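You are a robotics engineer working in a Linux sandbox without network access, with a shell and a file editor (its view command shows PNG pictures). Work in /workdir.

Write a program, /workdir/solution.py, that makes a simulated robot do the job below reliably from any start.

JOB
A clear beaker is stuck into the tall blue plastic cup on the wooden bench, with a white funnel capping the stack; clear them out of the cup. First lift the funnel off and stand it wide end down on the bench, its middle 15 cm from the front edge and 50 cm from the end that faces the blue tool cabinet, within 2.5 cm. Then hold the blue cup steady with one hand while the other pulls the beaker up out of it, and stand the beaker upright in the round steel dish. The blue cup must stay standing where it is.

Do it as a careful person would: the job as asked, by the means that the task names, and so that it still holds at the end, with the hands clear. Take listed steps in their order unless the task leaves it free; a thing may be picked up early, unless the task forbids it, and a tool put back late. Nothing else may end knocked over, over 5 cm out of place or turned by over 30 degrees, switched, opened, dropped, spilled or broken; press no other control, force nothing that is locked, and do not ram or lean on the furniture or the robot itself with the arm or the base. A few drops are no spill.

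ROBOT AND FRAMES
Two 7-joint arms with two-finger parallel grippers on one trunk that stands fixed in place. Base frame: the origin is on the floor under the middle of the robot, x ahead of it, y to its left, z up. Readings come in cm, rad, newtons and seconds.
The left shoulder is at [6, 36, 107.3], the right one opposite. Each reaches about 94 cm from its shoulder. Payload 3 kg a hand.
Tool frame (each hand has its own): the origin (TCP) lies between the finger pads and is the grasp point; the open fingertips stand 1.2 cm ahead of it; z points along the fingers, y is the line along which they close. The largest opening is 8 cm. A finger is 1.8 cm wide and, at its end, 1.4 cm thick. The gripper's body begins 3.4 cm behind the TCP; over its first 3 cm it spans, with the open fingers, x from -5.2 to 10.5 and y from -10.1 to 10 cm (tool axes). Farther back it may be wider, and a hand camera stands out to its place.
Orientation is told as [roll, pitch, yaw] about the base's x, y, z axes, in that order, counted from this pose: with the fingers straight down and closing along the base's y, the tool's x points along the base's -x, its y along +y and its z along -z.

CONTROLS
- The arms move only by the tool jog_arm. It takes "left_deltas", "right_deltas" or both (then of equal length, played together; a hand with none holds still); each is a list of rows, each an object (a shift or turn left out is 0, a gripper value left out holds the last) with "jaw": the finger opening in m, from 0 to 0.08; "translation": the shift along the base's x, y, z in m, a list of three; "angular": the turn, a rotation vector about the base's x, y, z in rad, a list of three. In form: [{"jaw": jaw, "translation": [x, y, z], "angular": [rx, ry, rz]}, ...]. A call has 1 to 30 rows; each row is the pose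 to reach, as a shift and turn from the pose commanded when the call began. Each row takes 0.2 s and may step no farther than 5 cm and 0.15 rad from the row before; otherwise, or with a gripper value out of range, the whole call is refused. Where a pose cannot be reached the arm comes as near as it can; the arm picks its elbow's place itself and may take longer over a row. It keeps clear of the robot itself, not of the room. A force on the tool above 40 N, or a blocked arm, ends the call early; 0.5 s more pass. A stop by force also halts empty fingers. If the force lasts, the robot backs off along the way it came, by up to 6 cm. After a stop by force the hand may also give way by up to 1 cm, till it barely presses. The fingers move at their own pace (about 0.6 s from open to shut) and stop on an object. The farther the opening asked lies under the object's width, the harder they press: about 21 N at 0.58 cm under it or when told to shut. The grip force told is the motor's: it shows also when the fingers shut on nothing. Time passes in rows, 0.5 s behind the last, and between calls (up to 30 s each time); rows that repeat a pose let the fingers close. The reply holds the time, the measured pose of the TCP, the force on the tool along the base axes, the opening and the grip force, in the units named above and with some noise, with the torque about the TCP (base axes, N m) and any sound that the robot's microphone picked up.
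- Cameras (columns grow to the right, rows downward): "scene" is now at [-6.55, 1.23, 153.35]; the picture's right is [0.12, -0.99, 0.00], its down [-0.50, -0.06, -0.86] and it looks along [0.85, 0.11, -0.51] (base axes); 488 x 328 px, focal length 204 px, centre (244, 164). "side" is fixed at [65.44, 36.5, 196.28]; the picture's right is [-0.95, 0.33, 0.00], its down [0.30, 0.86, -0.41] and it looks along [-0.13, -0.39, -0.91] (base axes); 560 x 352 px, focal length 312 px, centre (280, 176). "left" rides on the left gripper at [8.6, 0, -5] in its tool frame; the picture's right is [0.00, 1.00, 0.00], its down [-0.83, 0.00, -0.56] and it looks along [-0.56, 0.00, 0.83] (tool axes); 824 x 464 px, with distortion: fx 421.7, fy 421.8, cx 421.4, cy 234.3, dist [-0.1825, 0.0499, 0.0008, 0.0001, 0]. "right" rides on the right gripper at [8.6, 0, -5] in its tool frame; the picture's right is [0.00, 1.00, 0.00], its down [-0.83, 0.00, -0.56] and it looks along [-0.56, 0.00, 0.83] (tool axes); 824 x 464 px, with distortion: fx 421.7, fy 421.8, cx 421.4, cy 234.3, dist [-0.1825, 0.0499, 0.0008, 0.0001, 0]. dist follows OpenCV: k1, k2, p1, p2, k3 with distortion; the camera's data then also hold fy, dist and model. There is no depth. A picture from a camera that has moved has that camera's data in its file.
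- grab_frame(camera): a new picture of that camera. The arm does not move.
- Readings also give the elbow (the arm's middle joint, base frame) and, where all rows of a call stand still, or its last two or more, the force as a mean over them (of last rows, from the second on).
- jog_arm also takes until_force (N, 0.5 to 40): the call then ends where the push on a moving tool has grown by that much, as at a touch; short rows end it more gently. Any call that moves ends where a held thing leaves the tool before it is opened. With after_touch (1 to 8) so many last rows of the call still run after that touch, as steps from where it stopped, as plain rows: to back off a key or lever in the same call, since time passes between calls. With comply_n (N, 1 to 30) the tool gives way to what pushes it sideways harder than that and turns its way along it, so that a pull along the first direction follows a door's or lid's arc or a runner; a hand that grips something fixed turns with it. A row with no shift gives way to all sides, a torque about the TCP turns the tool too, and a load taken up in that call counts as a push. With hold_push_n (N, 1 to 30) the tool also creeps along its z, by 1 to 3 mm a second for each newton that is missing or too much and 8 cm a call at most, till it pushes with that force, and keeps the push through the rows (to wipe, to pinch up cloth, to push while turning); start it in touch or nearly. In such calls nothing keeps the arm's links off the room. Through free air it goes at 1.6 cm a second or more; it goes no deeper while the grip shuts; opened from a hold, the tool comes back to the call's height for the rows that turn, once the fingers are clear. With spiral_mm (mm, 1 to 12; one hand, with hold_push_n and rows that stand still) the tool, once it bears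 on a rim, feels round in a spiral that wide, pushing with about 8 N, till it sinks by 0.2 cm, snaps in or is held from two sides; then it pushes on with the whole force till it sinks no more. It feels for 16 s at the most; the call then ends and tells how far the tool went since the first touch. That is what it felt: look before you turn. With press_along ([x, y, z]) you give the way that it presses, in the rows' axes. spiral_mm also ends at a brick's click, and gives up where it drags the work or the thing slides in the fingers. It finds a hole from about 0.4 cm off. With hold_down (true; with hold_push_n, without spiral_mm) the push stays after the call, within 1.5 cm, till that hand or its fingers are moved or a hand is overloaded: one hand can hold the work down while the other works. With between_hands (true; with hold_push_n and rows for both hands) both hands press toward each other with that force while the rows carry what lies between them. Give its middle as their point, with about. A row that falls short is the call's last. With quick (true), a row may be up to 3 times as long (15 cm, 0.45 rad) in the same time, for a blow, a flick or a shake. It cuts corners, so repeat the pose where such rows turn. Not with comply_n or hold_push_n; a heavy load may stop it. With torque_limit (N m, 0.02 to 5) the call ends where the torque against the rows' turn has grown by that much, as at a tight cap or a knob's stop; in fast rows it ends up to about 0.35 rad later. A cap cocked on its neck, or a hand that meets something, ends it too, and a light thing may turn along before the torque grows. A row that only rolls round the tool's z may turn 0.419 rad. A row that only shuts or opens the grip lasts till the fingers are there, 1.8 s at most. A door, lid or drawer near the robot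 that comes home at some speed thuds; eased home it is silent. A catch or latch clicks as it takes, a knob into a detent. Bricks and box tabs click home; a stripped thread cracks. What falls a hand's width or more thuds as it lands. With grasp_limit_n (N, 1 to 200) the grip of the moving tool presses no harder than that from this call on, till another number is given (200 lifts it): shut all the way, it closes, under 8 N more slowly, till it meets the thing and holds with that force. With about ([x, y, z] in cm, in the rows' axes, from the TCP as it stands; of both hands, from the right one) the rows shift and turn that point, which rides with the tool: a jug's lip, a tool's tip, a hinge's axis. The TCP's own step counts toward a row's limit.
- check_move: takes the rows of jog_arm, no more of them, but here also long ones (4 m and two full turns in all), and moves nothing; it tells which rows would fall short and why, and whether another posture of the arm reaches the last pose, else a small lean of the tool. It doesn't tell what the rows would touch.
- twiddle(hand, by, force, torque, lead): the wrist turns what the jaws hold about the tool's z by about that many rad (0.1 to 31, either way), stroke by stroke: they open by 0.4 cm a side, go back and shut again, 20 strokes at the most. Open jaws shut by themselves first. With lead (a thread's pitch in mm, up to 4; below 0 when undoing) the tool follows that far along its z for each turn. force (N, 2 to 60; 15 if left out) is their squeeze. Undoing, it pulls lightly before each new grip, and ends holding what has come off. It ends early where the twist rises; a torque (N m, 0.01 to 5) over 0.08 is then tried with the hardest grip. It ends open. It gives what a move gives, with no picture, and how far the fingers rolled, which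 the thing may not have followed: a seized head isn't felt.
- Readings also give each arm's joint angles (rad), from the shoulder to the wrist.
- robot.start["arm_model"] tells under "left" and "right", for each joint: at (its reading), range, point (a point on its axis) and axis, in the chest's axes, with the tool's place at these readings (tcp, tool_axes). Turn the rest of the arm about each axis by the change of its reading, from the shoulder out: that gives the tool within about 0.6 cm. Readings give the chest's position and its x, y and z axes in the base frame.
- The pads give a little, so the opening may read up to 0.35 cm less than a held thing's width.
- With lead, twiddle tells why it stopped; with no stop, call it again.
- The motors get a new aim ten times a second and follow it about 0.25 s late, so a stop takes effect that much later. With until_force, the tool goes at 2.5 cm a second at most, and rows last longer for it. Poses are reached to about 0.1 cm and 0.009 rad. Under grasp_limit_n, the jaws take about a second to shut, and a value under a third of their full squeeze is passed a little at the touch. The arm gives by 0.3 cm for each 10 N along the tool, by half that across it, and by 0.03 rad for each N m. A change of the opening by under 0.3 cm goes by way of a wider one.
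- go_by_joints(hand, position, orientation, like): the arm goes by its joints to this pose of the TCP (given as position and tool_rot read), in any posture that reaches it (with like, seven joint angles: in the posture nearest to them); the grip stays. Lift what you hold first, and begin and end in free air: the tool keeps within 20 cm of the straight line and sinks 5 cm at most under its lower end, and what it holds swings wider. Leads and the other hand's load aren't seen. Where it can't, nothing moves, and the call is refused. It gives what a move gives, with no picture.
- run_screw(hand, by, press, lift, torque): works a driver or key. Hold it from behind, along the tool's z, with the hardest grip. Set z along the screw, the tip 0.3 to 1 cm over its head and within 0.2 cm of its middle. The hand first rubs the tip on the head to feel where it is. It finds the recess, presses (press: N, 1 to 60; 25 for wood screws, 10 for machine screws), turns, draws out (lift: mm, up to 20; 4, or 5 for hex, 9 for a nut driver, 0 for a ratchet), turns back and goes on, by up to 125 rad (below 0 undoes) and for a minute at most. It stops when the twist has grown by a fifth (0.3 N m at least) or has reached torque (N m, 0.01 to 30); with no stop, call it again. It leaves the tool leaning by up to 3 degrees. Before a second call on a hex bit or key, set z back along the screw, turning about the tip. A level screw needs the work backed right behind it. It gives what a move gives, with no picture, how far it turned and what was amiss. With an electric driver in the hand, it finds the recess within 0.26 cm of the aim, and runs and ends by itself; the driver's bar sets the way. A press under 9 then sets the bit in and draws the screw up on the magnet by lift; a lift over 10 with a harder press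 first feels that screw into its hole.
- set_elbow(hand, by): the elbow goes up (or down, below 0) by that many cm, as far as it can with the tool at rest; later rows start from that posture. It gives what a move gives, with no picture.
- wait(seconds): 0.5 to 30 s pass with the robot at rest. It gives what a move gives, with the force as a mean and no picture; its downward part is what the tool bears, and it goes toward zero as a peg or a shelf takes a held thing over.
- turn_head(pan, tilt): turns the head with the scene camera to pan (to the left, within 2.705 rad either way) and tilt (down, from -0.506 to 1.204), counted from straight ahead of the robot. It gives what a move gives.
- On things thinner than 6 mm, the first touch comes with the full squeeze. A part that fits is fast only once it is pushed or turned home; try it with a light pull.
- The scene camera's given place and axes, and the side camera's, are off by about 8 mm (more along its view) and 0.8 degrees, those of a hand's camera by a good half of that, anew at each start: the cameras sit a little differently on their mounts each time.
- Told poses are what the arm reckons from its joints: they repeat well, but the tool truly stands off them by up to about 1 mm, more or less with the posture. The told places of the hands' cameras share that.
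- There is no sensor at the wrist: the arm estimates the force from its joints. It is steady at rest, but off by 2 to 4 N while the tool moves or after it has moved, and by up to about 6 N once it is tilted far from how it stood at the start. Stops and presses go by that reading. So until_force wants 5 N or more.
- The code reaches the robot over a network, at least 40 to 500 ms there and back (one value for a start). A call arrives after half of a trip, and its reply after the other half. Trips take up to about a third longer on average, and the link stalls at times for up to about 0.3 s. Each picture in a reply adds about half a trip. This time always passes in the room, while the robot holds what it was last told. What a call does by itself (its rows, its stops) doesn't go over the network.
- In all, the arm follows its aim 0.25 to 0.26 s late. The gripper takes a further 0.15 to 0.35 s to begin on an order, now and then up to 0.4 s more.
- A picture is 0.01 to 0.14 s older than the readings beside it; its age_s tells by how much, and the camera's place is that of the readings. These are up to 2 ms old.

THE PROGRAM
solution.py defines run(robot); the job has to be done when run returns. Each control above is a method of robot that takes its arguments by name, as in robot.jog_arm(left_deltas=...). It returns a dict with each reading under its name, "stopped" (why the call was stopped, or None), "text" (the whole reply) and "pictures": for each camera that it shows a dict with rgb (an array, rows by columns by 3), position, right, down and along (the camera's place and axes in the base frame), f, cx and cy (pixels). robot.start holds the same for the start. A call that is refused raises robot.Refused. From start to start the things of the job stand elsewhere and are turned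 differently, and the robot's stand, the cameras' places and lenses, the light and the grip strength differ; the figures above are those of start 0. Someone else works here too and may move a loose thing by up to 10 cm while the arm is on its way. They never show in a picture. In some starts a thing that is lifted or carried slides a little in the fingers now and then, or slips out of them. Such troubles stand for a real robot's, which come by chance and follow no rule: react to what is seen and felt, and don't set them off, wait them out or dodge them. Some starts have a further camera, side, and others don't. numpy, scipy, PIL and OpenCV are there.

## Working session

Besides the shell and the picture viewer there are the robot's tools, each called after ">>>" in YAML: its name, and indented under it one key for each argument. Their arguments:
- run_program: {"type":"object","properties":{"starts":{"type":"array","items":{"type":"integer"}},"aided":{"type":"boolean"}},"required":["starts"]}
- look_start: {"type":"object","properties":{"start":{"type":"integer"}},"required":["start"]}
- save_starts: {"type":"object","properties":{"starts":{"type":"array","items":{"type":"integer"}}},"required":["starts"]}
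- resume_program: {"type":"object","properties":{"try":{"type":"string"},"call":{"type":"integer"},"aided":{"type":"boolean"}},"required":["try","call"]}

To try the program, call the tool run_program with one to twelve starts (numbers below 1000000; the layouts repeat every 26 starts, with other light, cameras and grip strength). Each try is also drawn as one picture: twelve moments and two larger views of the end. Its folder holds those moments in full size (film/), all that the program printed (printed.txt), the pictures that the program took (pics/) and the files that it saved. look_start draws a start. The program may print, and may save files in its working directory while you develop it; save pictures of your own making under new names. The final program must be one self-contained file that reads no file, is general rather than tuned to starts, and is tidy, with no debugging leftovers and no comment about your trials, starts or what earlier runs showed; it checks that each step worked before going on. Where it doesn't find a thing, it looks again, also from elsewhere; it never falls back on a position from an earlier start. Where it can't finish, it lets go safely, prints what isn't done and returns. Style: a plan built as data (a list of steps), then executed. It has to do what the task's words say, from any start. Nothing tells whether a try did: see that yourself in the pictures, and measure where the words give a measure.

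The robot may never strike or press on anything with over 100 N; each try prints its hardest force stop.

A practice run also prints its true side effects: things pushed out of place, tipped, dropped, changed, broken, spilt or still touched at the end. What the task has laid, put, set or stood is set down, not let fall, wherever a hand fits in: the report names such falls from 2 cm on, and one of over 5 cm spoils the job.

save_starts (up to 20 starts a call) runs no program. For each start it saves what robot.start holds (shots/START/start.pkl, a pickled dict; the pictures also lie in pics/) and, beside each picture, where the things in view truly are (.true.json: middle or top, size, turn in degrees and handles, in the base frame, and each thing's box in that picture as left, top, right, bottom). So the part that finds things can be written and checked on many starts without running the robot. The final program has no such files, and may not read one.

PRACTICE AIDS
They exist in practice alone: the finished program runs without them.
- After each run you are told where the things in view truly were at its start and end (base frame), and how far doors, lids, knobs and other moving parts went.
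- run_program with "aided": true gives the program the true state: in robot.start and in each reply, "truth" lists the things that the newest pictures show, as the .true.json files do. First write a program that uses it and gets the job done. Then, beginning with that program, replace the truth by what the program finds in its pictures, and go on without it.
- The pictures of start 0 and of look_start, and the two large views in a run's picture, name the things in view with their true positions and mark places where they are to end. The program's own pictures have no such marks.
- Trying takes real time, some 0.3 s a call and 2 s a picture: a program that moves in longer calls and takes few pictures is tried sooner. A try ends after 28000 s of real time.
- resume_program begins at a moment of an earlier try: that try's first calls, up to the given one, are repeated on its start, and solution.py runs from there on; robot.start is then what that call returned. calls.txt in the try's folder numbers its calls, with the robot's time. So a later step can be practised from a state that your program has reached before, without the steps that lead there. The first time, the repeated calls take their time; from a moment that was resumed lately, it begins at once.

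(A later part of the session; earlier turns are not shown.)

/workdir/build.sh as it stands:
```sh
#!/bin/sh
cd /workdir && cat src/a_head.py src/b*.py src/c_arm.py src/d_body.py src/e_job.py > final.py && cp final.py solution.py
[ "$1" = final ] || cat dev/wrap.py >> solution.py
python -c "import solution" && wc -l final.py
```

```bash
cd /workdir && cat src/d_body.py; sed -n 1,230p src/e_job.py
```

```text
# ---------------------------------------------------------------- driving the robot

class Body:
    """The robot's controls, with its latest readings and the poses that it was told."""

    def __init__(self, robot):
        self.robot = robot
        self.readings = dict(robot.start)
        self.arms = {hand: Arm(hand, robot.start) for hand in HANDS}
        self.told = {hand: self.pose(hand) for hand in HANDS}

    def call(self, control, **arguments):
        try:
            reply = getattr(self.robot, control)(**arguments)
        except self.robot.Refused as refusal:
            raise Setback(f"{control} was refused: {refusal}") from refusal
        self.readings.update(reply)
        return reply

    def pose(self, hand):
        turn = Rotation.from_euler("xyz", self.readings[f"{hand}_tool_rot"]).as_matrix()
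        return np.array(self.readings[f"{hand}_position"]), turn @ FINGERS_DOWN

    def joints(self, hand):
        return np.array(self.readings[f"{hand}_joint angles"])

    def width(self, hand):
        return self.readings[f"{hand}_gripper_width"]

    def settle(self, hand, goal, stopped):
        """Note which pose the hand is now told to keep, after a move toward the goal."""
        place, axes = self.pose(hand)
        there = np.linalg.norm(place - goal[0]) < 0.3 and np.linalg.norm(turn_between(axes, goal[1])) < 0.02
        self.told[hand] = goal if there and not stopped else (place, axes)

    def jog(self, hand, place, axes=None, pace=3.5, **limits):
        """Move straight, easing in and out, at most pace cm a row. Tell why it stopped early."""
        start, start_axes = self.told[hand]
        axes = start_axes if axes is None else axes
        shift, turn = place - start, turn_between(start_axes, axes)
        length = max(np.linalg.norm(shift), np.linalg.norm(turn) / 0.035)
        if length < 0.03:
            return None
        count = int(np.ceil(length / pace * np.pi / 2))
        parts = (1 - np.cos(np.pi * np.arange(count + 1) / count)) / 2
        for first in range(0, count, 30):
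            rows = [{"translation": (shift * part / 100).tolist(), "angular": (turn * part).tolist()}
                    for part in parts[first + 1:first + 31] - parts[first]]
            stopped = self.call("jog_arm", **{f"{hand}_deltas": rows}, **limits)["stopped"]
            if stopped:
                break
        self.settle(hand, (place, axes), stopped)
        return stopped

    def jaw(self, hand, opening):
        self.call("jog_arm", **{f"{hand}_deltas": [{"jaw": opening / 100}]})
        return self.width(hand)

    def swing(self, hand, end, splits=4):
        """Go to a posture by the joints, in hops along which the tool runs nearly straight."""
        start = self.joints(hand)
        places, axes = self.arms[hand].pose(np.linspace(start, end, 9))
        stray = np.linalg.norm(places - np.linspace(places[0], places[-1], 9), axis=1).max()
        if not splits or (stray < 8 and np.abs(end - start).max() < 1.8):
            with warnings.catch_warnings(action="ignore"):
                angles = Rotation.from_matrix(axes[-1] @ FINGERS_DOWN).as_euler("xyz")
            try:
                stopped = self.call("go_by_joints", hand=hand, position=places[-1].tolist(),
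                                    orientation=angles.tolist(), like=end.tolist())["stopped"]
            except Setback:
                if not splits:
                    raise
            else:
                self.settle(hand, (places[-1], axes[-1]), stopped)
                if stopped:
                    raise Setback(f"the {hand} arm was stopped on its way: {stopped}")
                return
        self.swing(hand, (start + end) / 2, splits - 1)
        self.swing(hand, end, splits - 1)


# Balls that cover a finger, in the tool frame with y counted from its face.
FINGER_BALLS = [(0.7, 0.3, 1.45), (1.0, -0.8, 1.5), (1.6, -2.2, 1.6), (2.2, -3.4, 1.6)]


class Eyes:
    """Takes pictures, and knows how each camera sits on its mount and tints what it sees."""

    def __init__(self, body):
        self.body = body
        self.mounts, self.casts = dict.fromkeys(CAMERAS, np.zeros(6)), dict.fromkeys(CAMERAS, 0.0)
        self.seats = {}
        pictures = body.robot.start["pictures"]
        for hand in HANDS:
            (tcp, tool), (place, axes) = body.pose(hand), camera_pose(pictures[hand])
            self.seats[hand] = (place - tcp) @ tool, tool.T @ axes
        self.first_views = [self.view(hand, pictures[hand]) for hand in HANDS]

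    def view(self, camera, picture, loads=()):
        """A View of a picture taken in the present posture. loads are the things in the hands."""
        body, told, pads = self.body, camera_pose(picture), np.zeros((0, 3, 3))
        balls = [(*thing.at(height), radius + 0.7) for thing in loads
                 for radius, low, high in thing.shape.bulk for height in np.arange(low + 1, high, 3.5)]
        for hand in HANDS:
            if hand == camera:
                (tcp, tool), (place, axes), width = body.pose(hand), self.seats[hand], body.width(hand)
                told, pads = (tcp + tool @ place, tool @ axes), pad_outlines(tcp, tool, width)
                balls += [(*tcp + tool @ [0, side * (y + width / 2), z], radius)
                          for y, z, radius in FINGER_BALLS for side in (-1, 1)]
            else:
                balls += list(body.arms[hand].bulk(body.joints(hand)) + [0, 0, 0, 0.5])
        return View(camera, picture, told, np.array(balls), pads, self.mounts[camera], self.casts[camera])

    def look(self, cameras=CAMERAS, loads=()):
        self.body.call("wait", seconds=0.5)
        return [self.view(camera, self.body.call("grab_frame", camera=camera)["pictures"][camera], loads)
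                for camera in cameras]

    def size_up(self, views):
        """Set the cameras right by views of the whole bench, and give the bench."""
        self.casts = {view.camera: colour_cast(view) for view in views}
        bench, self.mounts = calibrate(self.set_right(self.first_views + views))
        return bench

    def set_right(self, views):
        return [replace(view, mount=self.mounts[view.camera], cast=self.casts[view.camera]) for view in views]


# ---------------------------------------------------------------- gripping and carrying

OPEN, SHUT = 8.0, 0.0
HEADROOM = 2.5  # kept round a carried thing


@dataclass
class Grasp:
    """One way to take a thing, or an array of them."""
    height: object  # of the TCP over the thing's foot
    short: object   # how far the TCP stays short of its axis
    stages: list    # the halts on the way out: (back along the fingers, up)
    cost: object


def by_the_spout(dip):
    """Near its tip; level fingers, which a fallen funnel needs, take it nearer to the cone."""
    return Grasp(np.interp(dip, [0.25, 0.4], [8.6, 10.3]), np.zeros_like(dip), [(10.0, 0.0)], (dip - 1.1) ** 2)


def under_the_rim(dip):
    """As deep as the palm allows."""
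    short = 0.75 * np.cos(dip)
    depth = np.minimum((3.0 - (3.55 - short) * np.cos(dip)) / np.sin(dip), 2.5)
    return Grasp(9.5 - depth, short, [(9.0, 0.0)], (dip - 1.25) ** 2)


def round_the_side(dip, height, spare, stand_off):
    """With the palm just clear of the wall, and as low and level as can be."""
    short = 3.95 - 3.4 * np.cos(dip) + 2.0 * np.sin(dip) + spare
    return Grasp(height, short, [(7.0, 0.0), (stand_off, 6.0)], 0.1 * height + 3 * dip + 2 * spare - 0.06 * stand_off)


@dataclass(frozen=True)
class Grip:
    """How a kind of thing is taken."""
    style: object  # gives the Grasp for settings within the ranges
    ranges: dict
    widths: tuple  # the least and the most that the opening reads on it

    def grasp(self, settings):
        return self.style(**{name: settings[name] for name in self.ranges})

    def stance(self, settings):
        """The tool's pose in the frame of the thing."""
        grasp, heading = self.grasp(settings), settings["heading"]
        place = np.multiply.outer(grasp.height, UP) - np.expand_dims(grasp.short, -1) * level(heading)
        return place, aimed(heading, settings["dip"], settings["camera"] > 0)

    def way_out(self, settings, place, axes):
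        return [(place - np.expand_dims(back, -1) * axes[..., 2] + up * UP, axes)
                for back, up in self.grasp(settings).stages]


GRIPS = {
    FUNNEL: Grip(by_the_spout, {"dip": np.radians([0, 90])}, (0.8, 2.6)),
    BEAKER: Grip(under_the_rim, {"dip": np.radians([30, 90])}, (6.3, 7.7)),
    CUP: Grip(round_the_side, {"dip": np.radians([0, 18]), "height": (6.5, 12.5), "spare": (0, 0.6),
                               "stand_off": (9, 16)}, (6.3, 7.8))}


@dataclass
class Hold:
    """A thing in a hand: its foot and axis in the tool frame, and the opening when it was gripped."""
    hand: str
    foot: np.ndarray
    axis: np.ndarray
    width: float


def tool_pose(stance, foot, frame):
    """The tool's pose for a stance on a thing with that foot and frame."""
    place, axes = stance
    return foot + (frame @ place[..., None])[..., 0], frame @ axes


def skyline(thing, goal, room):
    """The low way of a thing's foot over all that stands between: (share of the way, foot)."""
    shares = np.linspace(0, 1, 30)
    feet = thing.foot + shares[:, None] * (goal - thing.foot)
    feet[:, 2] = room.bench.top + HEADROOM
    turning_room = (thing.shape.radius + 5.0) * thing.fallen
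    feet[0, 2] = max(feet[0, 2] + turning_room, thing.foot[2])
    sole = np.concatenate([part * thing.shape.radius * circle(UP, 16) for part in (0.3, 0.65, 1.0)])
    for _ in range(80):
        feet[room.distance(feet[:, None] + sole).min(1) < HEADROOM, 2] += 0.5
    corners = [0]
    while corners[-1] < len(feet) - 1:
        ahead = np.arange(len(feet) - 1, corners[-1], -1)
        slopes = (feet[ahead, 2] - feet[corners[-1], 2]) / (ahead - corners[-1])
        corners.append(ahead[np.argmax(slopes)])
    return list(zip(shares[corners], feet[corners]))


def carry_poses(stance, thing, way, goal, turn):
    """Tool poses: lifted, along the way while turning by so much, set down, and backed off."""
    poses = [tool_pose(stance, way[0][1], thing.frame)]
    poses += [tool_pose(stance, foot, turned(np.multiply.outer(share * turn, UP)))
              for share, foot in way[1:] + [(1.0, goal)]]
    place, axes = poses[-1]
    return poses + [(place - 9.0 * axes[..., 2], axes)]


# ---------------------------------------------------------------- the job

# Where the left hand looks over the bench from (the right one mirrors it): place, heading, dip,
# and the head's pan and tilt.
LOOKOUTS = [((34, 42, 138), -0.25, 1.36, 0.05, 0.6),
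            ((40, 30, 142), -0.75, 1.40, 0.3, 0.65),
            ((30, 54, 136), -0.45, 1.25, -0.3, 0.65)]


def lookout_pose(hand, lookout, facing=None):
    place, heading, dip, _, _ = lookout
    place = np.multiply(place, [1, SIDE[hand], 1])
    return place, aimed(heading * SIDE[hand] if facing is None else bearing(place, facing), dip)


def cheapest(moves, what):
    moves = [move for move in moves if move]
    if not moves:
        raise Setback(f"no way was found to {what}")
    return min(moves, key=lambda move: move.cost)


class Job:
    """What is known of the bench and the things, and the actions that the plan is made of."""

    def __init__(self, robot):
        self.body = Body(robot)
        self.eyes = Eyes(self.body)
        self.rng = np.random.default_rng(0)
        self.bench = self.clutter = self.funnel_place = self.homes = None
        self.things, self.holds = {}, {}
        self.exits = {hand: [] for hand in HANDS}  # shifts in the tool frame that lead back to free air

    # ---- what is known

    def goal(self, shape):
        """Where a thing's foot is to end; the funnel's place yields a little to a cup beside it."""
        if shape is BEAKER:
            return np.append(self.things[DISH].foot[:2], self.bench.top + DISH_FLOOR)
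        away = (self.funnel_place - self.things[CUP].foot) * [1, 1, 0]
        return self.funnel_place + unit(away) * np.clip(12.5 - np.linalg.norm(away), 0, 0.7)

    def astray(self, shape):
        thing = self.things.get(shape)
        return (thing is None or np.hypot(*thing.tilt) > 0.13
                or np.linalg.norm(thing.foot - self.goal(shape)) > (2.0 if shape is BEAKER else 1.0))

    def holding(self, shape):
        return shape in self.holds

    def beaker_in_cup(self):
        return apart(self.things[BEAKER].foot, self.things[CUP].foot) < 2.0

    def free_hands(self):
        return [hand for hand in HANDS if all(hold.hand != hand for hold in self.holds.values())]

    def room(self, hand, spots=(), without=None, other_joints=None):
        """What is in a hand's way; the things on the spots count as handled."""
        things = [thing for thing in self.things.values() if thing.shape is not without]
        handled = [thing for thing in things if any(apart(thing.foot, spot) < 4.0 for spot in spots)]
        joints = self.body.joints(OTHER[hand]) if other_joints is None else other_joints
        return Room(self.bench, self.clutter, [thing for thing in things if thing not in handled], handled,
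                    self.body.arms[OTHER[hand]].bulk(joints))

    # ---- looking

    def survey(self):
        """Find everything with both hands out of the way; where that fails, look from elsewhere."""
        for lookout in LOOKOUTS:
            self.retire_both(lookout)
            self.body.call("turn_head", pan=lookout[3], tilt=lookout[4])
            try:
                return self.take_stock(self.eyes.look())
            except Setback as setback:
                failure = setback
        raise failure

    def take_stock(self, views):
        if self.funnel_place is None:
            self.homes = {hand: self.body.joints(hand) for hand in HANDS}
            self.bench = self.eyes.size_up(views)
            views = self.eyes.set_right(views)
            self.funnel_place = funnel_place(self.bench, views)
        self.things = find_all(views, self.bench)
        if self.beaker_in_cup():
            foot = np.append(self.things[CUP].foot[:2], self.things[BEAKER].foot[2])
            self.things[BEAKER] = Thing(BEAKER, foot)
        self.clutter = Clutter(views, self.bench, self.things.values())

    def confirm(self, *shapes):
        self.survey()
        for shape in filter(self.astray, shapes):
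            raise Setback(f"the {shape.name} does not stand where it should")

    def look_closely(self, shape, hand):
        """Make sure from near by that a thing is still there, and measure it anew."""
        before = self.things[shape]
        perched = before.foot[2] > self.bench.top + 2
        now = before.fitted(self.eyes.look(CAMERAS if perched else [hand]), PERCHED if perched else STANDING)
        if not now.seen or (not perched and apart(now.foot, before.foot) > 1.5):
            self.things = find_all(self.eyes.look(), self.bench)
            raise Setback(f"the {shape.name} is no longer seen where it was")
        self.things[shape] = now
        if shape is CUP:
            beaker = self.things[BEAKER]
            self.things[BEAKER] = replace(beaker, foot=np.append(now.foot[:2], beaker.foot[2]))

    def dish_has_moved(self):
        views = self.eyes.look(loads=[self.things[shape] for shape in self.holds])
        before = self.things[DISH]
        now = before.fitted(views)
        if not now.seen:
            now = find(standing(DISH, views, self.bench))
        if apart(now.foot, before.foot) > 0.7:
            self.things[DISH] = now
        return self.things[DISH] is now

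    # ---- moving

    def travel(self, hand, posture):
        route = joint_route(self.body.arms[hand], self.body.joints(hand), posture, self.room(hand), self.rng)
        if route is None:
            raise Setback(f"no free way was found for the {hand} arm")
        for stop in route:
            self.body.swing(hand, stop)
```

```bash
cd /workdir && sed -n 231,490p src/e_job.py; cat dev/fault.py; cat dev/wrap.py
```

```text
    def retire(self, hand, lookout=LOOKOUTS[0], facing=None):
        """Take an empty hand up to a lookout."""
        place, axes = lookout_pose(hand, lookout, facing)
        if self.clutter is None or np.linalg.norm(self.body.told[hand][0] - place) < 1.0:
            self.move(hand, place, axes, pace=4.0)
        else:
            track, _ = self.body.arms[hand].follow(self.homes[hand][None], [(place[None], axes[None])])
            self.travel(hand, track[0, -1])

    def retire_both(self, lookout=LOOKOUTS[0]):
        """Where one arm is in the other's way, that one goes first."""
        with suppress(Setback):
            self.retire("left", lookout)
        self.retire("right", lookout)
        self.retire("left", lookout)

    def jog(self, hand, place, axes=None, **options):
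        """Move straight and keep track of what the hand holds. Tell why it stopped early."""
        stopped = self.body.jog(hand, place, axes, **options)
        tcp, tool = self.body.told[hand]
        for shape, hold in list(self.holds.items()):
            if hold.hand == hand:
                axis = tool @ hold.axis
                tilt = unit(np.cross(UP, axis)) * np.arccos(np.clip(axis[2], -1, 1))
                self.things[shape] = Thing(shape, tcp + tool @ hold.foot, tuple(tilt[:2]))
                if self.body.width(hand) < GRIPS[shape].widths[0]:
                    del self.holds[shape]
                    raise Setback(f"the {shape.name} has left the fingers")
        return stopped

    def move(self, hand, place, axes=None, **options):
        stopped = self.jog(hand, place, axes, **options)
        if stopped or np.linalg.norm(self.body.pose(hand)[0] - place) > 0.6:
            raise Setback(f"the {hand} hand did not arrive: {stopped or 'it fell short'}")

    def back_out(self, hand):
        """Open the hand and take it back the way it came."""
        self.holds = {shape: hold for shape, hold in self.holds.items() if hold.hand != hand}
        if self.exits[hand]:
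            self.body.jaw(hand, OPEN)
        while self.exits[hand]:
            place, axes = self.body.told[hand]
            self.jog(hand, place + axes @ self.exits[hand].pop(), pace=1.5)

    # ---- gripping

    def plan_grip(self, hand, shape, other_joints=None):
        """The best Move onto a thing; one that is to be carried must also get to its goal."""
        grip, thing, arm = GRIPS[shape], self.things[shape], self.body.arms[hand]
        ahead = bearing((0, 0), -thing.frame[2]) if thing.fallen else bearing(arm.shoulder, thing.foot)
        ranges = {**grip.ranges, "heading": (ahead - 1.6, ahead + 1.6), "camera": (-1, 1)}
        room = self.room(hand, [thing.foot], other_joints=other_joints)
        if shape is not CUP:
            ranges["turn"] = (-1.6, 1.6)
            goal, away = self.goal(shape), self.homes[OTHER[hand]]
            way = skyline(thing, goal, self.room(hand, [], shape, away))
            later = self.room(hand, [thing.foot, goal], shape, away)

        def layout(settings):
            stance = grip.stance(settings)
            key = tool_pose(stance, thing.foot, thing.frame)
            ways = [(grip.way_out(settings, *key), room)]
            if shape is not CUP:
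                poses = carry_poses(stance, thing, way, goal, settings["turn"])
                ways += [(poses[:1], room), (poses, later)]
            crossing = np.maximum(SIDE[hand] * (settings["heading"] - ahead) - 0.6, 0)
            return key, ways, grip.grasp(settings).cost + crossing ** 2

        return search(arm, self.body.joints(hand), ranges, layout, self.rng)

    def grip(self, shape, move):
        """Go round a thing with the open hand, looking at it from each halt, and shut the hand."""
        grip, hand = GRIPS[shape], move.hand

        def poses():
            thing = self.things[shape]
            key = tool_pose(grip.stance(move.settings), thing.foot, thing.frame)
            return [key] + grip.way_out(move.settings, *key)

        self.travel(hand, move.entry)
        for stage in reversed(range(len(poses()) - 1)):
            if shape is not BEAKER:
                self.look_closely(shape, hand)
            (place, axes), (halt, _) = poses()[stage:stage + 2]
            self.exits[hand].append((halt - place) @ axes)
            self.feel_in(hand, halt, place, axes)
        width = self.body.jaw(hand, SHUT)
        if not grip.widths[0] < width < grip.widths[1]:
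            raise Setback(f"the fingers did not shut on the {shape.name}")
        (tcp, tool), thing = self.body.told[hand], self.things[shape]
        self.holds[shape] = Hold(hand, (thing.foot - tcp) @ tool, thing.frame[:, 2] @ tool, width)

    def feel_in(self, hand, halt, place, axes):
        """Go from a halt to a place; where a finger touches, try again a little to either side."""
        for aside in np.multiply.outer([0.0, 0.2, -0.2], axes[:, 1]):
            self.move(hand, halt + aside, axes, pace=1.5)
            if not self.jog(hand, place + aside, axes, pace=1.2, until_force=9):
                return
        raise Setback(f"the {hand} hand met something on its way in")

    def take(self, shape):
        moves = [self.plan_grip(hand, shape) for hand in self.free_hands()]
        self.grip(shape, cheapest(moves, f"take the {shape.name}"))

    def hold_cup(self):
        """Hold the cup so that the other hand has room to pull the beaker out."""
        moves = []
        for hand in HANDS:
            pull = self.plan_grip(OTHER[hand], BEAKER)
            hold = pull and self.plan_grip(hand, CUP, pull.joints)
            moves.append(hold and replace(hold, cost=hold.cost + pull.cost))
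        self.grip(CUP, cheapest(moves, "hold the cup and take the beaker"))

    def leave(self, shape):
        """Let go of a standing thing; if the way is free, that hand goes to watch the dish."""
        hand = self.holds[shape].hand
        self.back_out(hand)
        with suppress(Setback):
            self.retire(hand, facing=self.things[DISH].foot)

    # ---- carrying

    def lift(self, shape):
        """Lift a held thing straight up, clear of what it rested in or on."""
        hand, thing = self.holds[shape].hand, self.things[shape]
        start, cup = self.body.told[hand][0], self.holds.get(CUP)
        (_, clear), *_ = skyline(thing, thing.foot, self.room(hand, [], shape, self.homes[OTHER[hand]]))
        stopped = self.jog(hand, start + clear - thing.foot, pace=0.8)
        if stopped or (cup and self.body.width(cup.hand) < cup.width - 0.2):
            # The tapered cup may have slid up in its hand; it then comes down with the beaker.
            self.jog(hand, start + UP, pace=0.6, until_force=8)
            self.back_out(OTHER[hand])
            self.set_down(shape, thing.foot)
            raise Setback(f"the {shape.name} did not come free")

    def plan_carry(self, shape, goal):
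        """The tool poses that bring a held thing over a goal, or None."""
        hand, thing = self.holds[shape].hand, self.things[shape]
        arm, (tcp, tool) = self.body.arms[hand], self.body.told[hand]
        turns = np.linspace(-2.4, 2.4, 49)
        stance = (np.tile((tcp - thing.foot) @ thing.frame, (len(turns), 1)),
                  np.tile(thing.frame.T @ tool, (len(turns), 1, 1)))
        poses = carry_poses(stance, thing, skyline(thing, goal, self.room(hand, [], shape)), goal, turns)
        track, miss = arm.follow(np.tile(self.body.joints(hand), (len(turns), 1)), poses)
        gap = self.room(hand, [thing.foot, goal], shape).clearance(arm, track).min(1)
        sound = (miss < 0.2) & (gap > 0)
        best = np.argmin(strain(arm, track, gap) + 5 * miss + 0.2 * np.abs(turns) + 100 * ~sound)
        return [(place[best], axes[best]) for place, axes in poses[:-2]] if sound[best] else None

    def carry(self, shape, goals):
        """Bring a held thing over the first of the goals that the arm gets to, and tell which."""
        for goal in goals:
            poses = self.plan_carry(shape, goal)
            if poses:
                for pose in poses:
                    self.move(self.holds[shape].hand, *pose, pace=2.5)
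                return goal
        raise Setback(f"no way was found to carry the {shape.name}")

    def set_down(self, shape, goal):
        """Lower a held thing till it is felt to rest, and let go."""
        hand = self.holds[shape].hand
        rest = self.body.told[hand][0] + (goal - self.things[shape].foot) * UP
        if self.things[shape].foot[2] > goal[2] + HEADROOM + 0.5:
            self.move(hand, rest + HEADROOM * UP, pace=1.5, until_force=12)
        over = np.inf
        for _ in range(4):
            if not self.jog(hand, rest - 1.5 * UP, pace=0.6, until_force=6):
                break
            before, over = over, self.things[shape].foot[2] - goal[2]
            if over < 0.4 or before - over < 0.2:
                return self.back_out(hand)
        raise Setback(f"the {shape.name} was not felt to come to rest")

    def stand(self, shape):
        for _ in range(4):
            goal = self.carry(shape, [self.goal(shape)])
            if shape is not BEAKER or not self.dish_has_moved():
                return self.set_down(shape, goal)
        raise Setback("the dish was not found at rest")

    def let_go_safely(self):
        """Stand what is carried on a free part of the bench, and take both hands back."""
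        for shape in [shape for shape in self.holds if shape is not CUP]:
            hand, thing = self.holds[shape].hand, self.things[shape]
            places = self.bench.grid(4.0, 10.0).reshape(-1, 3)
            places = places[self.room(hand, [], shape).distance(places + UP) > shape.radius + 6]
            nearest = sorted(places, key=lambda place: apart(place, thing.foot))
            self.set_down(shape, self.carry(shape, nearest[:60:3]))
        for hand in HANDS:
            self.back_out(hand)

    def give_up(self):
        """Let go of everything, if need be by lowering it where it is."""
        with suppress(Setback):
            self.let_go_safely()
        for shape, hold in list(self.holds.items())[::-1]:
            with suppress(Setback):
                drop = (self.things[shape].foot[2] - self.bench.top + 1.0) * (shape is not CUP)
                self.jog(hold.hand, self.body.told[hold.hand][0] - drop * UP, pace=0.6, until_force=6)
                self.back_out(hold.hand)
        with suppress(Setback):
            self.retire_both()


# ---------------------------------------------------------------- the plan

@dataclass(frozen=True)
class Step:
    """An action of the job on some things. With a condition, it is taken only where that holds."""
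    name: str
    action: object
    things: tuple = ()
    when: object = None


PLAN = [
    Step("find the things", Job.survey),
    Step("grip the funnel", Job.take, (FUNNEL,), when=Job.astray),
    Step("lift the funnel off", Job.lift, (FUNNEL,), when=Job.holding),
    Step("stand the funnel on its place", Job.stand, (FUNNEL,), when=Job.holding),
    Step("confirm the funnel's place", Job.confirm, (FUNNEL,)),
    Step("hold the cup steady", Job.hold_cup, when=Job.beaker_in_cup),
    Step("grip the beaker", Job.take, (BEAKER,), when=Job.astray),
    Step("pull the beaker out", Job.lift, (BEAKER,), when=Job.holding),
    Step("let go of the cup", Job.leave, (CUP,), when=Job.holding),
    Step("stand the beaker in the dish", Job.stand, (BEAKER,), when=Job.holding),
    Step("confirm the whole job", Job.confirm, (FUNNEL, BEAKER))]
RESTART = Step("let go safely", Job.let_go_safely)
TRIES_PER_STEP = 4


def execute(plan, job):
    """Go through the plan; after a setback, let go and begin again from what is then seen."""
    setbacks = Counter()
    while max(setbacks.values(), default=0) < TRIES_PER_STEP:
        try:
            for step in [RESTART] * bool(setbacks) + plan:
                if step.when is None or step.when(job, *step.things):
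                    step.action(job, *step.things)
            return True
        except Setback as setback:
            print(f"Could not {step.name}: {setback}.")
            setbacks[step] += 1
    return False


def run(robot):
    job = Job(robot)
    if execute(PLAN, job):
        print("Done: the funnel stands on its place and the beaker in the dish.")
        return
    job.give_up()
    left = [f"standing the {shape.name} in its place" for shape in (FUNNEL, BEAKER) if job.astray(shape)]
    print(f"Not done: {' and '.join(left) or 'the last check'}.")


# ---- development fault injection
import os as _os
_FR = np.random.default_rng(int.from_bytes(_os.urandom(4), "little"))
_DONE = set()
def _shift(job, shapes):
    for _ in range(200):
        v = level(np.array(_FR.uniform(0, 6.28))) * _FR.uniform(3, 10)
        p = job.things[shapes[0]].foot + v
        others = [t for s, t in job.things.items() if s not in shapes]
        inward = p @ job.bench.axes[:, 0]
        if all(apart(p, t.foot) > 13 for t in others) and apart(p, job.funnel_place) > 13 and job.bench.front + 8 < inward and job.clutter.distance(p + 2 * UP) > 8: break
    for s in shapes: job.things[s] = replace(job.things[s], foot=job.things[s].foot + v)
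    _OUT.append(f"    FAULT shift {[s.name for s in shapes]} {v}")
def _after(name, fn):
    global PLAN
    def wrap(step):
        def act(job, *things):
            step.action(job, *things)
            if (name, fn) not in _DONE: _DONE.add((name, fn)); fn(job)
        return replace(step, action=act)
    PLAN = [wrap(s) if s.name == name else s for s in PLAN]
def _drop_during(tag, share):
    """opens the jaw in the first long move of a step"""
    jog = Body.jog
    def j(body, hand, place, axes=None, **o):
        start, a0 = body.told[hand]
        if _TAG[0] == tag and tag not in _DONE and np.linalg.norm(place - start) > 3 and place[2] < start[2] - 3 and body.width(hand) < 7.75:
            _DONE.add(tag); f = _FR.uniform(*share)
            ax = a0 if axes is None else turned(f * turn_between(a0, axes)) @ a0
            jog(body, hand, start + f * (place - start), ax, **o)
            _OUT.append(f"    FAULT drop at {body.told[hand][0]}")
            body.jaw(hand, 8.0); body.jaw(hand, 0.0)
        return jog(body, hand, place, axes, **o)
    Body.jog = j
def _tumble(job):
    """pushes the standing funnel over"""
    h = min(HANDS, key=lambda h: apart(job.body.told[h][0], job.funnel_place)); p, a = job.body.told[h]
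    tip = job.things[FUNNEL].at(11.5); v = level(np.array(_FR.uniform(-1.9, 0.1)))
    job.body.jaw(h, 0.0); job.body.jog(h, tip - 4 * v + 6 * UP); job.body.jog(h, tip - 4 * v)
    job.body.jog(h, tip + 5 * v, pace=1.5); job.body.jog(h, tip + 13 * v - 2.5 * UP, pace=2.5); job.body.jog(h, tip + 10 * v + 14 * UP); job.body.jaw(h, 8.0)
    _OUT.append(f"    FAULT tumble {v}")


# ---- development recorder
import pickle as _pk, time as _tm, traceback as _tb
np.set_printoptions(precision=2, suppress=True, linewidth=170)
_LOG, _OUT, _TAG = [], [], ["start"]
class _Rec:
    def __init__(s, robot): s._r = robot; s.start = robot.start; s.Refused = robot.Refused; _LOG.append(("start", "start", {}, robot.start))
    def __getattr__(s, name):
        def call(**a):
            try: rep = getattr(s._r, name)(**a)
            except s.Refused as e: _LOG.append((_TAG[0], name, a, {"refused": str(e)})); _OUT.append(f"    REFUSED {name} {e}"); raise
            _LOG.append((_TAG[0], name, a, rep))
            if rep.get("stopped"): _OUT.append(f"    stop#{len(_LOG)-1} {str(rep['stopped'])[:110]}")
            if "microphone" in rep.get("text", "") or rep.get("sound"): _OUT.append(f"    SOUND#{len(_LOG)-1} {rep.get('sound')}")
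            return rep
        return call
def _traced(step):
    def act(job, *things):
        _TAG[0] = step.name; t0 = _tm.process_time(); _OUT.append(f"#{len(_LOG)-1} {step.name} t={job.body.readings['time_s']}")
        try: step.action(job, *things)
        except Setback as e: _OUT.append(f"    SETBACK {e}"); raise
        finally:
            _OUT.append("    cpu %.1f " % (_tm.process_time() - t0) + " ".join(f"{k.name}{v.foot}/{np.degrees(np.hypot(*v.tilt)):.0f}/{v.support:.2f}" for k, v in job.things.items()) + " " + " ".join(f"{k.name}:{h.hand}:{h.width}" for k, h in job.holds.items()))
            if step.action is Job.survey: _OUT.append(f"    {np.array(astuple(job.bench)) if job.bench else None} {job.funnel_place}")
    return replace(step, action=act)
PLAN = [_traced(s) for s in PLAN]; RESTART = _traced(RESTART)
_grip = Job.grip
def _g(job, shape, m):
    _OUT.append(f"    move {shape.name} {m.hand} cost {m.cost:.2f} " + str({k: round(float(np.degrees(v) if k in ("heading", "dip", "turn") else v), 1) for k, v in m.settings.items()})); return _grip(job, shape, m)
Job.grip = _g
_run = run
def run(robot):
    try: _run(_Rec(robot))
    except Exception: print(_tb.format_exc()[-900:])
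    _pk.dump(_LOG, open("log.pkl", "wb")); open("out.txt", "w").write("\n".join(_OUT) + "\n")
```

```bash
cd /workdir && for d in runs/022_*; do echo == $d; grep -o "funnel\[[^]]*\]/[0-9]*/[0-9.]*" $d/out.txt | uniq | tr '\n' ' '; echo; grep -n "SETBACK\|FAULT\|stop#" $d/out.txt | grep -v "until_force\|touch" | head; done
```

```text
== runs/022_start1
funnel[ 55.15  10.57 109.03]/2/0.91 funnel[ 55.14  10.55 109.  ]/2/0.87 funnel[ 55.14  10.55 114.5 ]/2/0.00 funnel[ 64.2  -25.11  90.01]/0/0.00 funnel[ 78.78 -30.21  90.15]/0/0.89 funnel[ 78.78 -30.22  90.14]/0/0.90 funnel[ 78.67 -30.17  90.1 ]/0/0.70 funnel[ 78.67 -30.17  98.09]/0/0.00 funnel[ 64.14 -25.09  90.13]/0/0.00 funnel[ 64.3  -25.14  90.1 ]/0/0.84 funnel[ 64.19 -25.08  90.13]/0/0.83 
10:    stop#22 stopped in row 9 (right hand): the force on the tool changed by as much as was asked; the commanded pose now l
12:    FAULT tumble [ 0.98 -0.19  0.  ]
14:    SETBACK the funnel does not stand where it should
27:    stop#53 stopped in row 9 (right hand): the force on the tool changed by as much as was asked; the commanded pose now l
42:    stop#91 stopped in row 9 (left hand): the force on the tool changed by as much as was asked; the commanded pose now li
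== runs/022_start11
funnel[ 69.85  15.55 109.02]/1/0.85 funnel[ 69.85  15.59 109.03]/2/0.86 funnel[ 69.85  15.59 114.53]/2/0.00 funnel[ 64.2  -30.35  90.05]/0/0.00 funnel[ 69.16 -33.87  90.11]/0/0.89 funnel[ 69.16 -33.87  90.1 ]/0/0.90 funnel[ 68.99 -33.8   90.15]/0/0.80 funnel[ 68.99 -33.8   98.53]/0/0.00 funnel[ 64.1  -30.32  90.11]/0/0.00 funnel[ 64.21 -30.3   90.02]/0/0.92 funnel[ 64.21 -30.34  90.07]/0/0.88 
10:    stop#22 stopped in row 9 (left hand): the force on the tool changed by as much as was asked; the commanded pose now li
12:    FAULT tumble [ 0.82 -0.57  0.  ]
14:    SETBACK the funnel does not stand where it should
27:    stop#54 stopped in row 9 (right hand): the force on the tool changed by as much as was asked; the commanded pose now l
42:    stop#92 stopped in row 8 (left hand): the force on the tool changed by as much as was asked; the commanded pose now li
== runs/022_start18
funnel[ 71.34  19.12 109.09]/2/0.85 funnel[ 71.32  19.12 109.02]/2/0.81 funnel[ 71.32  19.12 115.02]/2/0.00 funnel[ 64.16 -25.06  90.06]/0/0.00 funnel[ 64.18 -35.49  90.22]/0/0.82 funnel[ 64.19 -35.49  90.21]/0/0.82 funnel[ 64.17 -35.54  90.01]/0/0.73 funnel[ 64.17 -35.54  98.2 ]/0/0.00 funnel[ 64.15 -25.04  89.98]/0/0.00 funnel[ 64.17 -25.07  90.19]/0/0.86 funnel[ 64.25 -25.03  90.09]/0/0.88 
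10:    stop#20 stopped in row 9 (left hand): the force on the tool changed by as much as was asked; the commanded pose now li
12:    FAULT tumble [ 0.26 -0.97  0.  ]
14:    SETBACK the funnel does not stand where it should
27:    stop#54 stopped in row 9 (right hand): the force on the tool changed by as much as was asked; the commanded pose now l
42:    stop#91 stopped in row 8 (left hand): the force on the tool changed by as much as was asked; the commanded pose now li
== runs/022_start3
funnel[ 84.52  10.21 109.02]/2/0.83 funnel[ 84.49  10.2  108.98]/2/0.83 funnel[ 84.49  10.2  114.98]/2/0.00 funnel[ 69.   -30.15  90.  ]/0/0.00 funnel[ 64.96 -38.55  90.25]/0/0.78 funnel[ 64.96 -38.55  90.23]/0/0.77 funnel[ 65.05 -38.42  90.14]/0/0.74 funnel[ 65.05 -38.42  92.62]/0/0.00 funnel[ 69.   -30.03  90.07]/0/0.00 funnel[ 68.93 -30.16  90.24]/0/0.80 funnel[ 68.94 -30.1   90.19]/0/0.77 
10:    stop#21 stopped in row 10 (left hand): the force on the tool changed by as much as was asked; the commanded pose now l
12:    FAULT tumble [-0.1  -0.99  0.  ]
14:    SETBACK the funnel does not stand where it should
27:    stop#53 stopped in row 8 (right hand): the force on the tool changed by as much as was asked; the commanded pose now l
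42:    stop#92 stopped in row 9 (left hand): the force on the tool changed by as much as was asked; the commanded pose now li
== runs/022_start7
funnel[ 53.46  24.77 109.11]/2/0.89 funnel[ 53.49  24.64 109.07]/3/0.92 funnel[ 53.49  24.64 114.57]/3/0.00 funnel[ 64.32 -25.21  90.11]/0/0.00 funnel[ 63.1  -36.27  90.06]/0/0.84 funnel[ 63.05 -36.31  90.06]/0/0.73 funnel[ 63.05 -36.31  96.5 ]/0/0.00 funnel[ 64.21 -25.13  90.03]/0/0.00 funnel[ 64.26 -25.15  90.08]/0/0.86 funnel[ 64.32 -25.11  89.99]/0/0.91 
10:    stop#20 stopped in row 9 (left hand): the force on the tool changed by as much as was asked; the commanded pose now li
12:    FAULT tumble [ 0.03 -1.    0.  ]
14:    SETBACK the funnel does not stand where it should
27:    stop#55 stopped in row 8 (right hand): the force on the tool changed by as much as was asked; the commanded pose now l
42:    stop#91 stopped in row 8 (left hand): the force on the tool changed by as much as was asked; the commanded pose now li
```

```bash
cd /workdir && ./build.sh && grep -c FAULT solution.py; cat dev/scan.py
```

```text
1499 final.py
0
import sys,glob,pickle,re,numpy as np
for d in sorted(sum([glob.glob(f'/workdir/runs/{a}*') for a in sys.argv[1:]],[])):
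    try: L=pickle.load(open(d+'/log.pkl','rb')); out=open(d+'/out.txt').read()
    except Exception: print(d,'no log'); continue
    ev=[]
    for i,(t,c,a,r) in enumerate(L):
        if 'refused' in r: ev.append(f'#{i} refused {c}')
        if r.get('stopped') and not(a.get('until_force')==6): ev.append(f"#{i} {t}: {r['stopped'].split(':')[1][:36]}")
        for line in r.get('text','').split('\n'):
            if re.search('sound|heard|thud|click|short|crack',line) and i: ev.append(f'#{i} {line[:60]}')
    touch=[i for i,(t,c,a,r) in enumerate(L) if a.get('until_force')==6]
    mv=re.findall(r'move (\w)\w+ (\w)\w+ cost ([\d.]+)',out); w=re.findall(r'(\w)\w+:\w+:([\d.]+)',out)
    fin=[l for l in out.split('\n') if l.startswith('    cpu')][-1]
    print(d[-8:].strip('t_ar'),' '.join(f'{a}{b}{c}' for a,b,c in mv),'w',*dict.fromkeys(b for a,b in w),'touch',len(touch),'fin',*re.findall(r'/(\d+/[\d.]+)',fin)[2:],'|','; '.join(ev))
```

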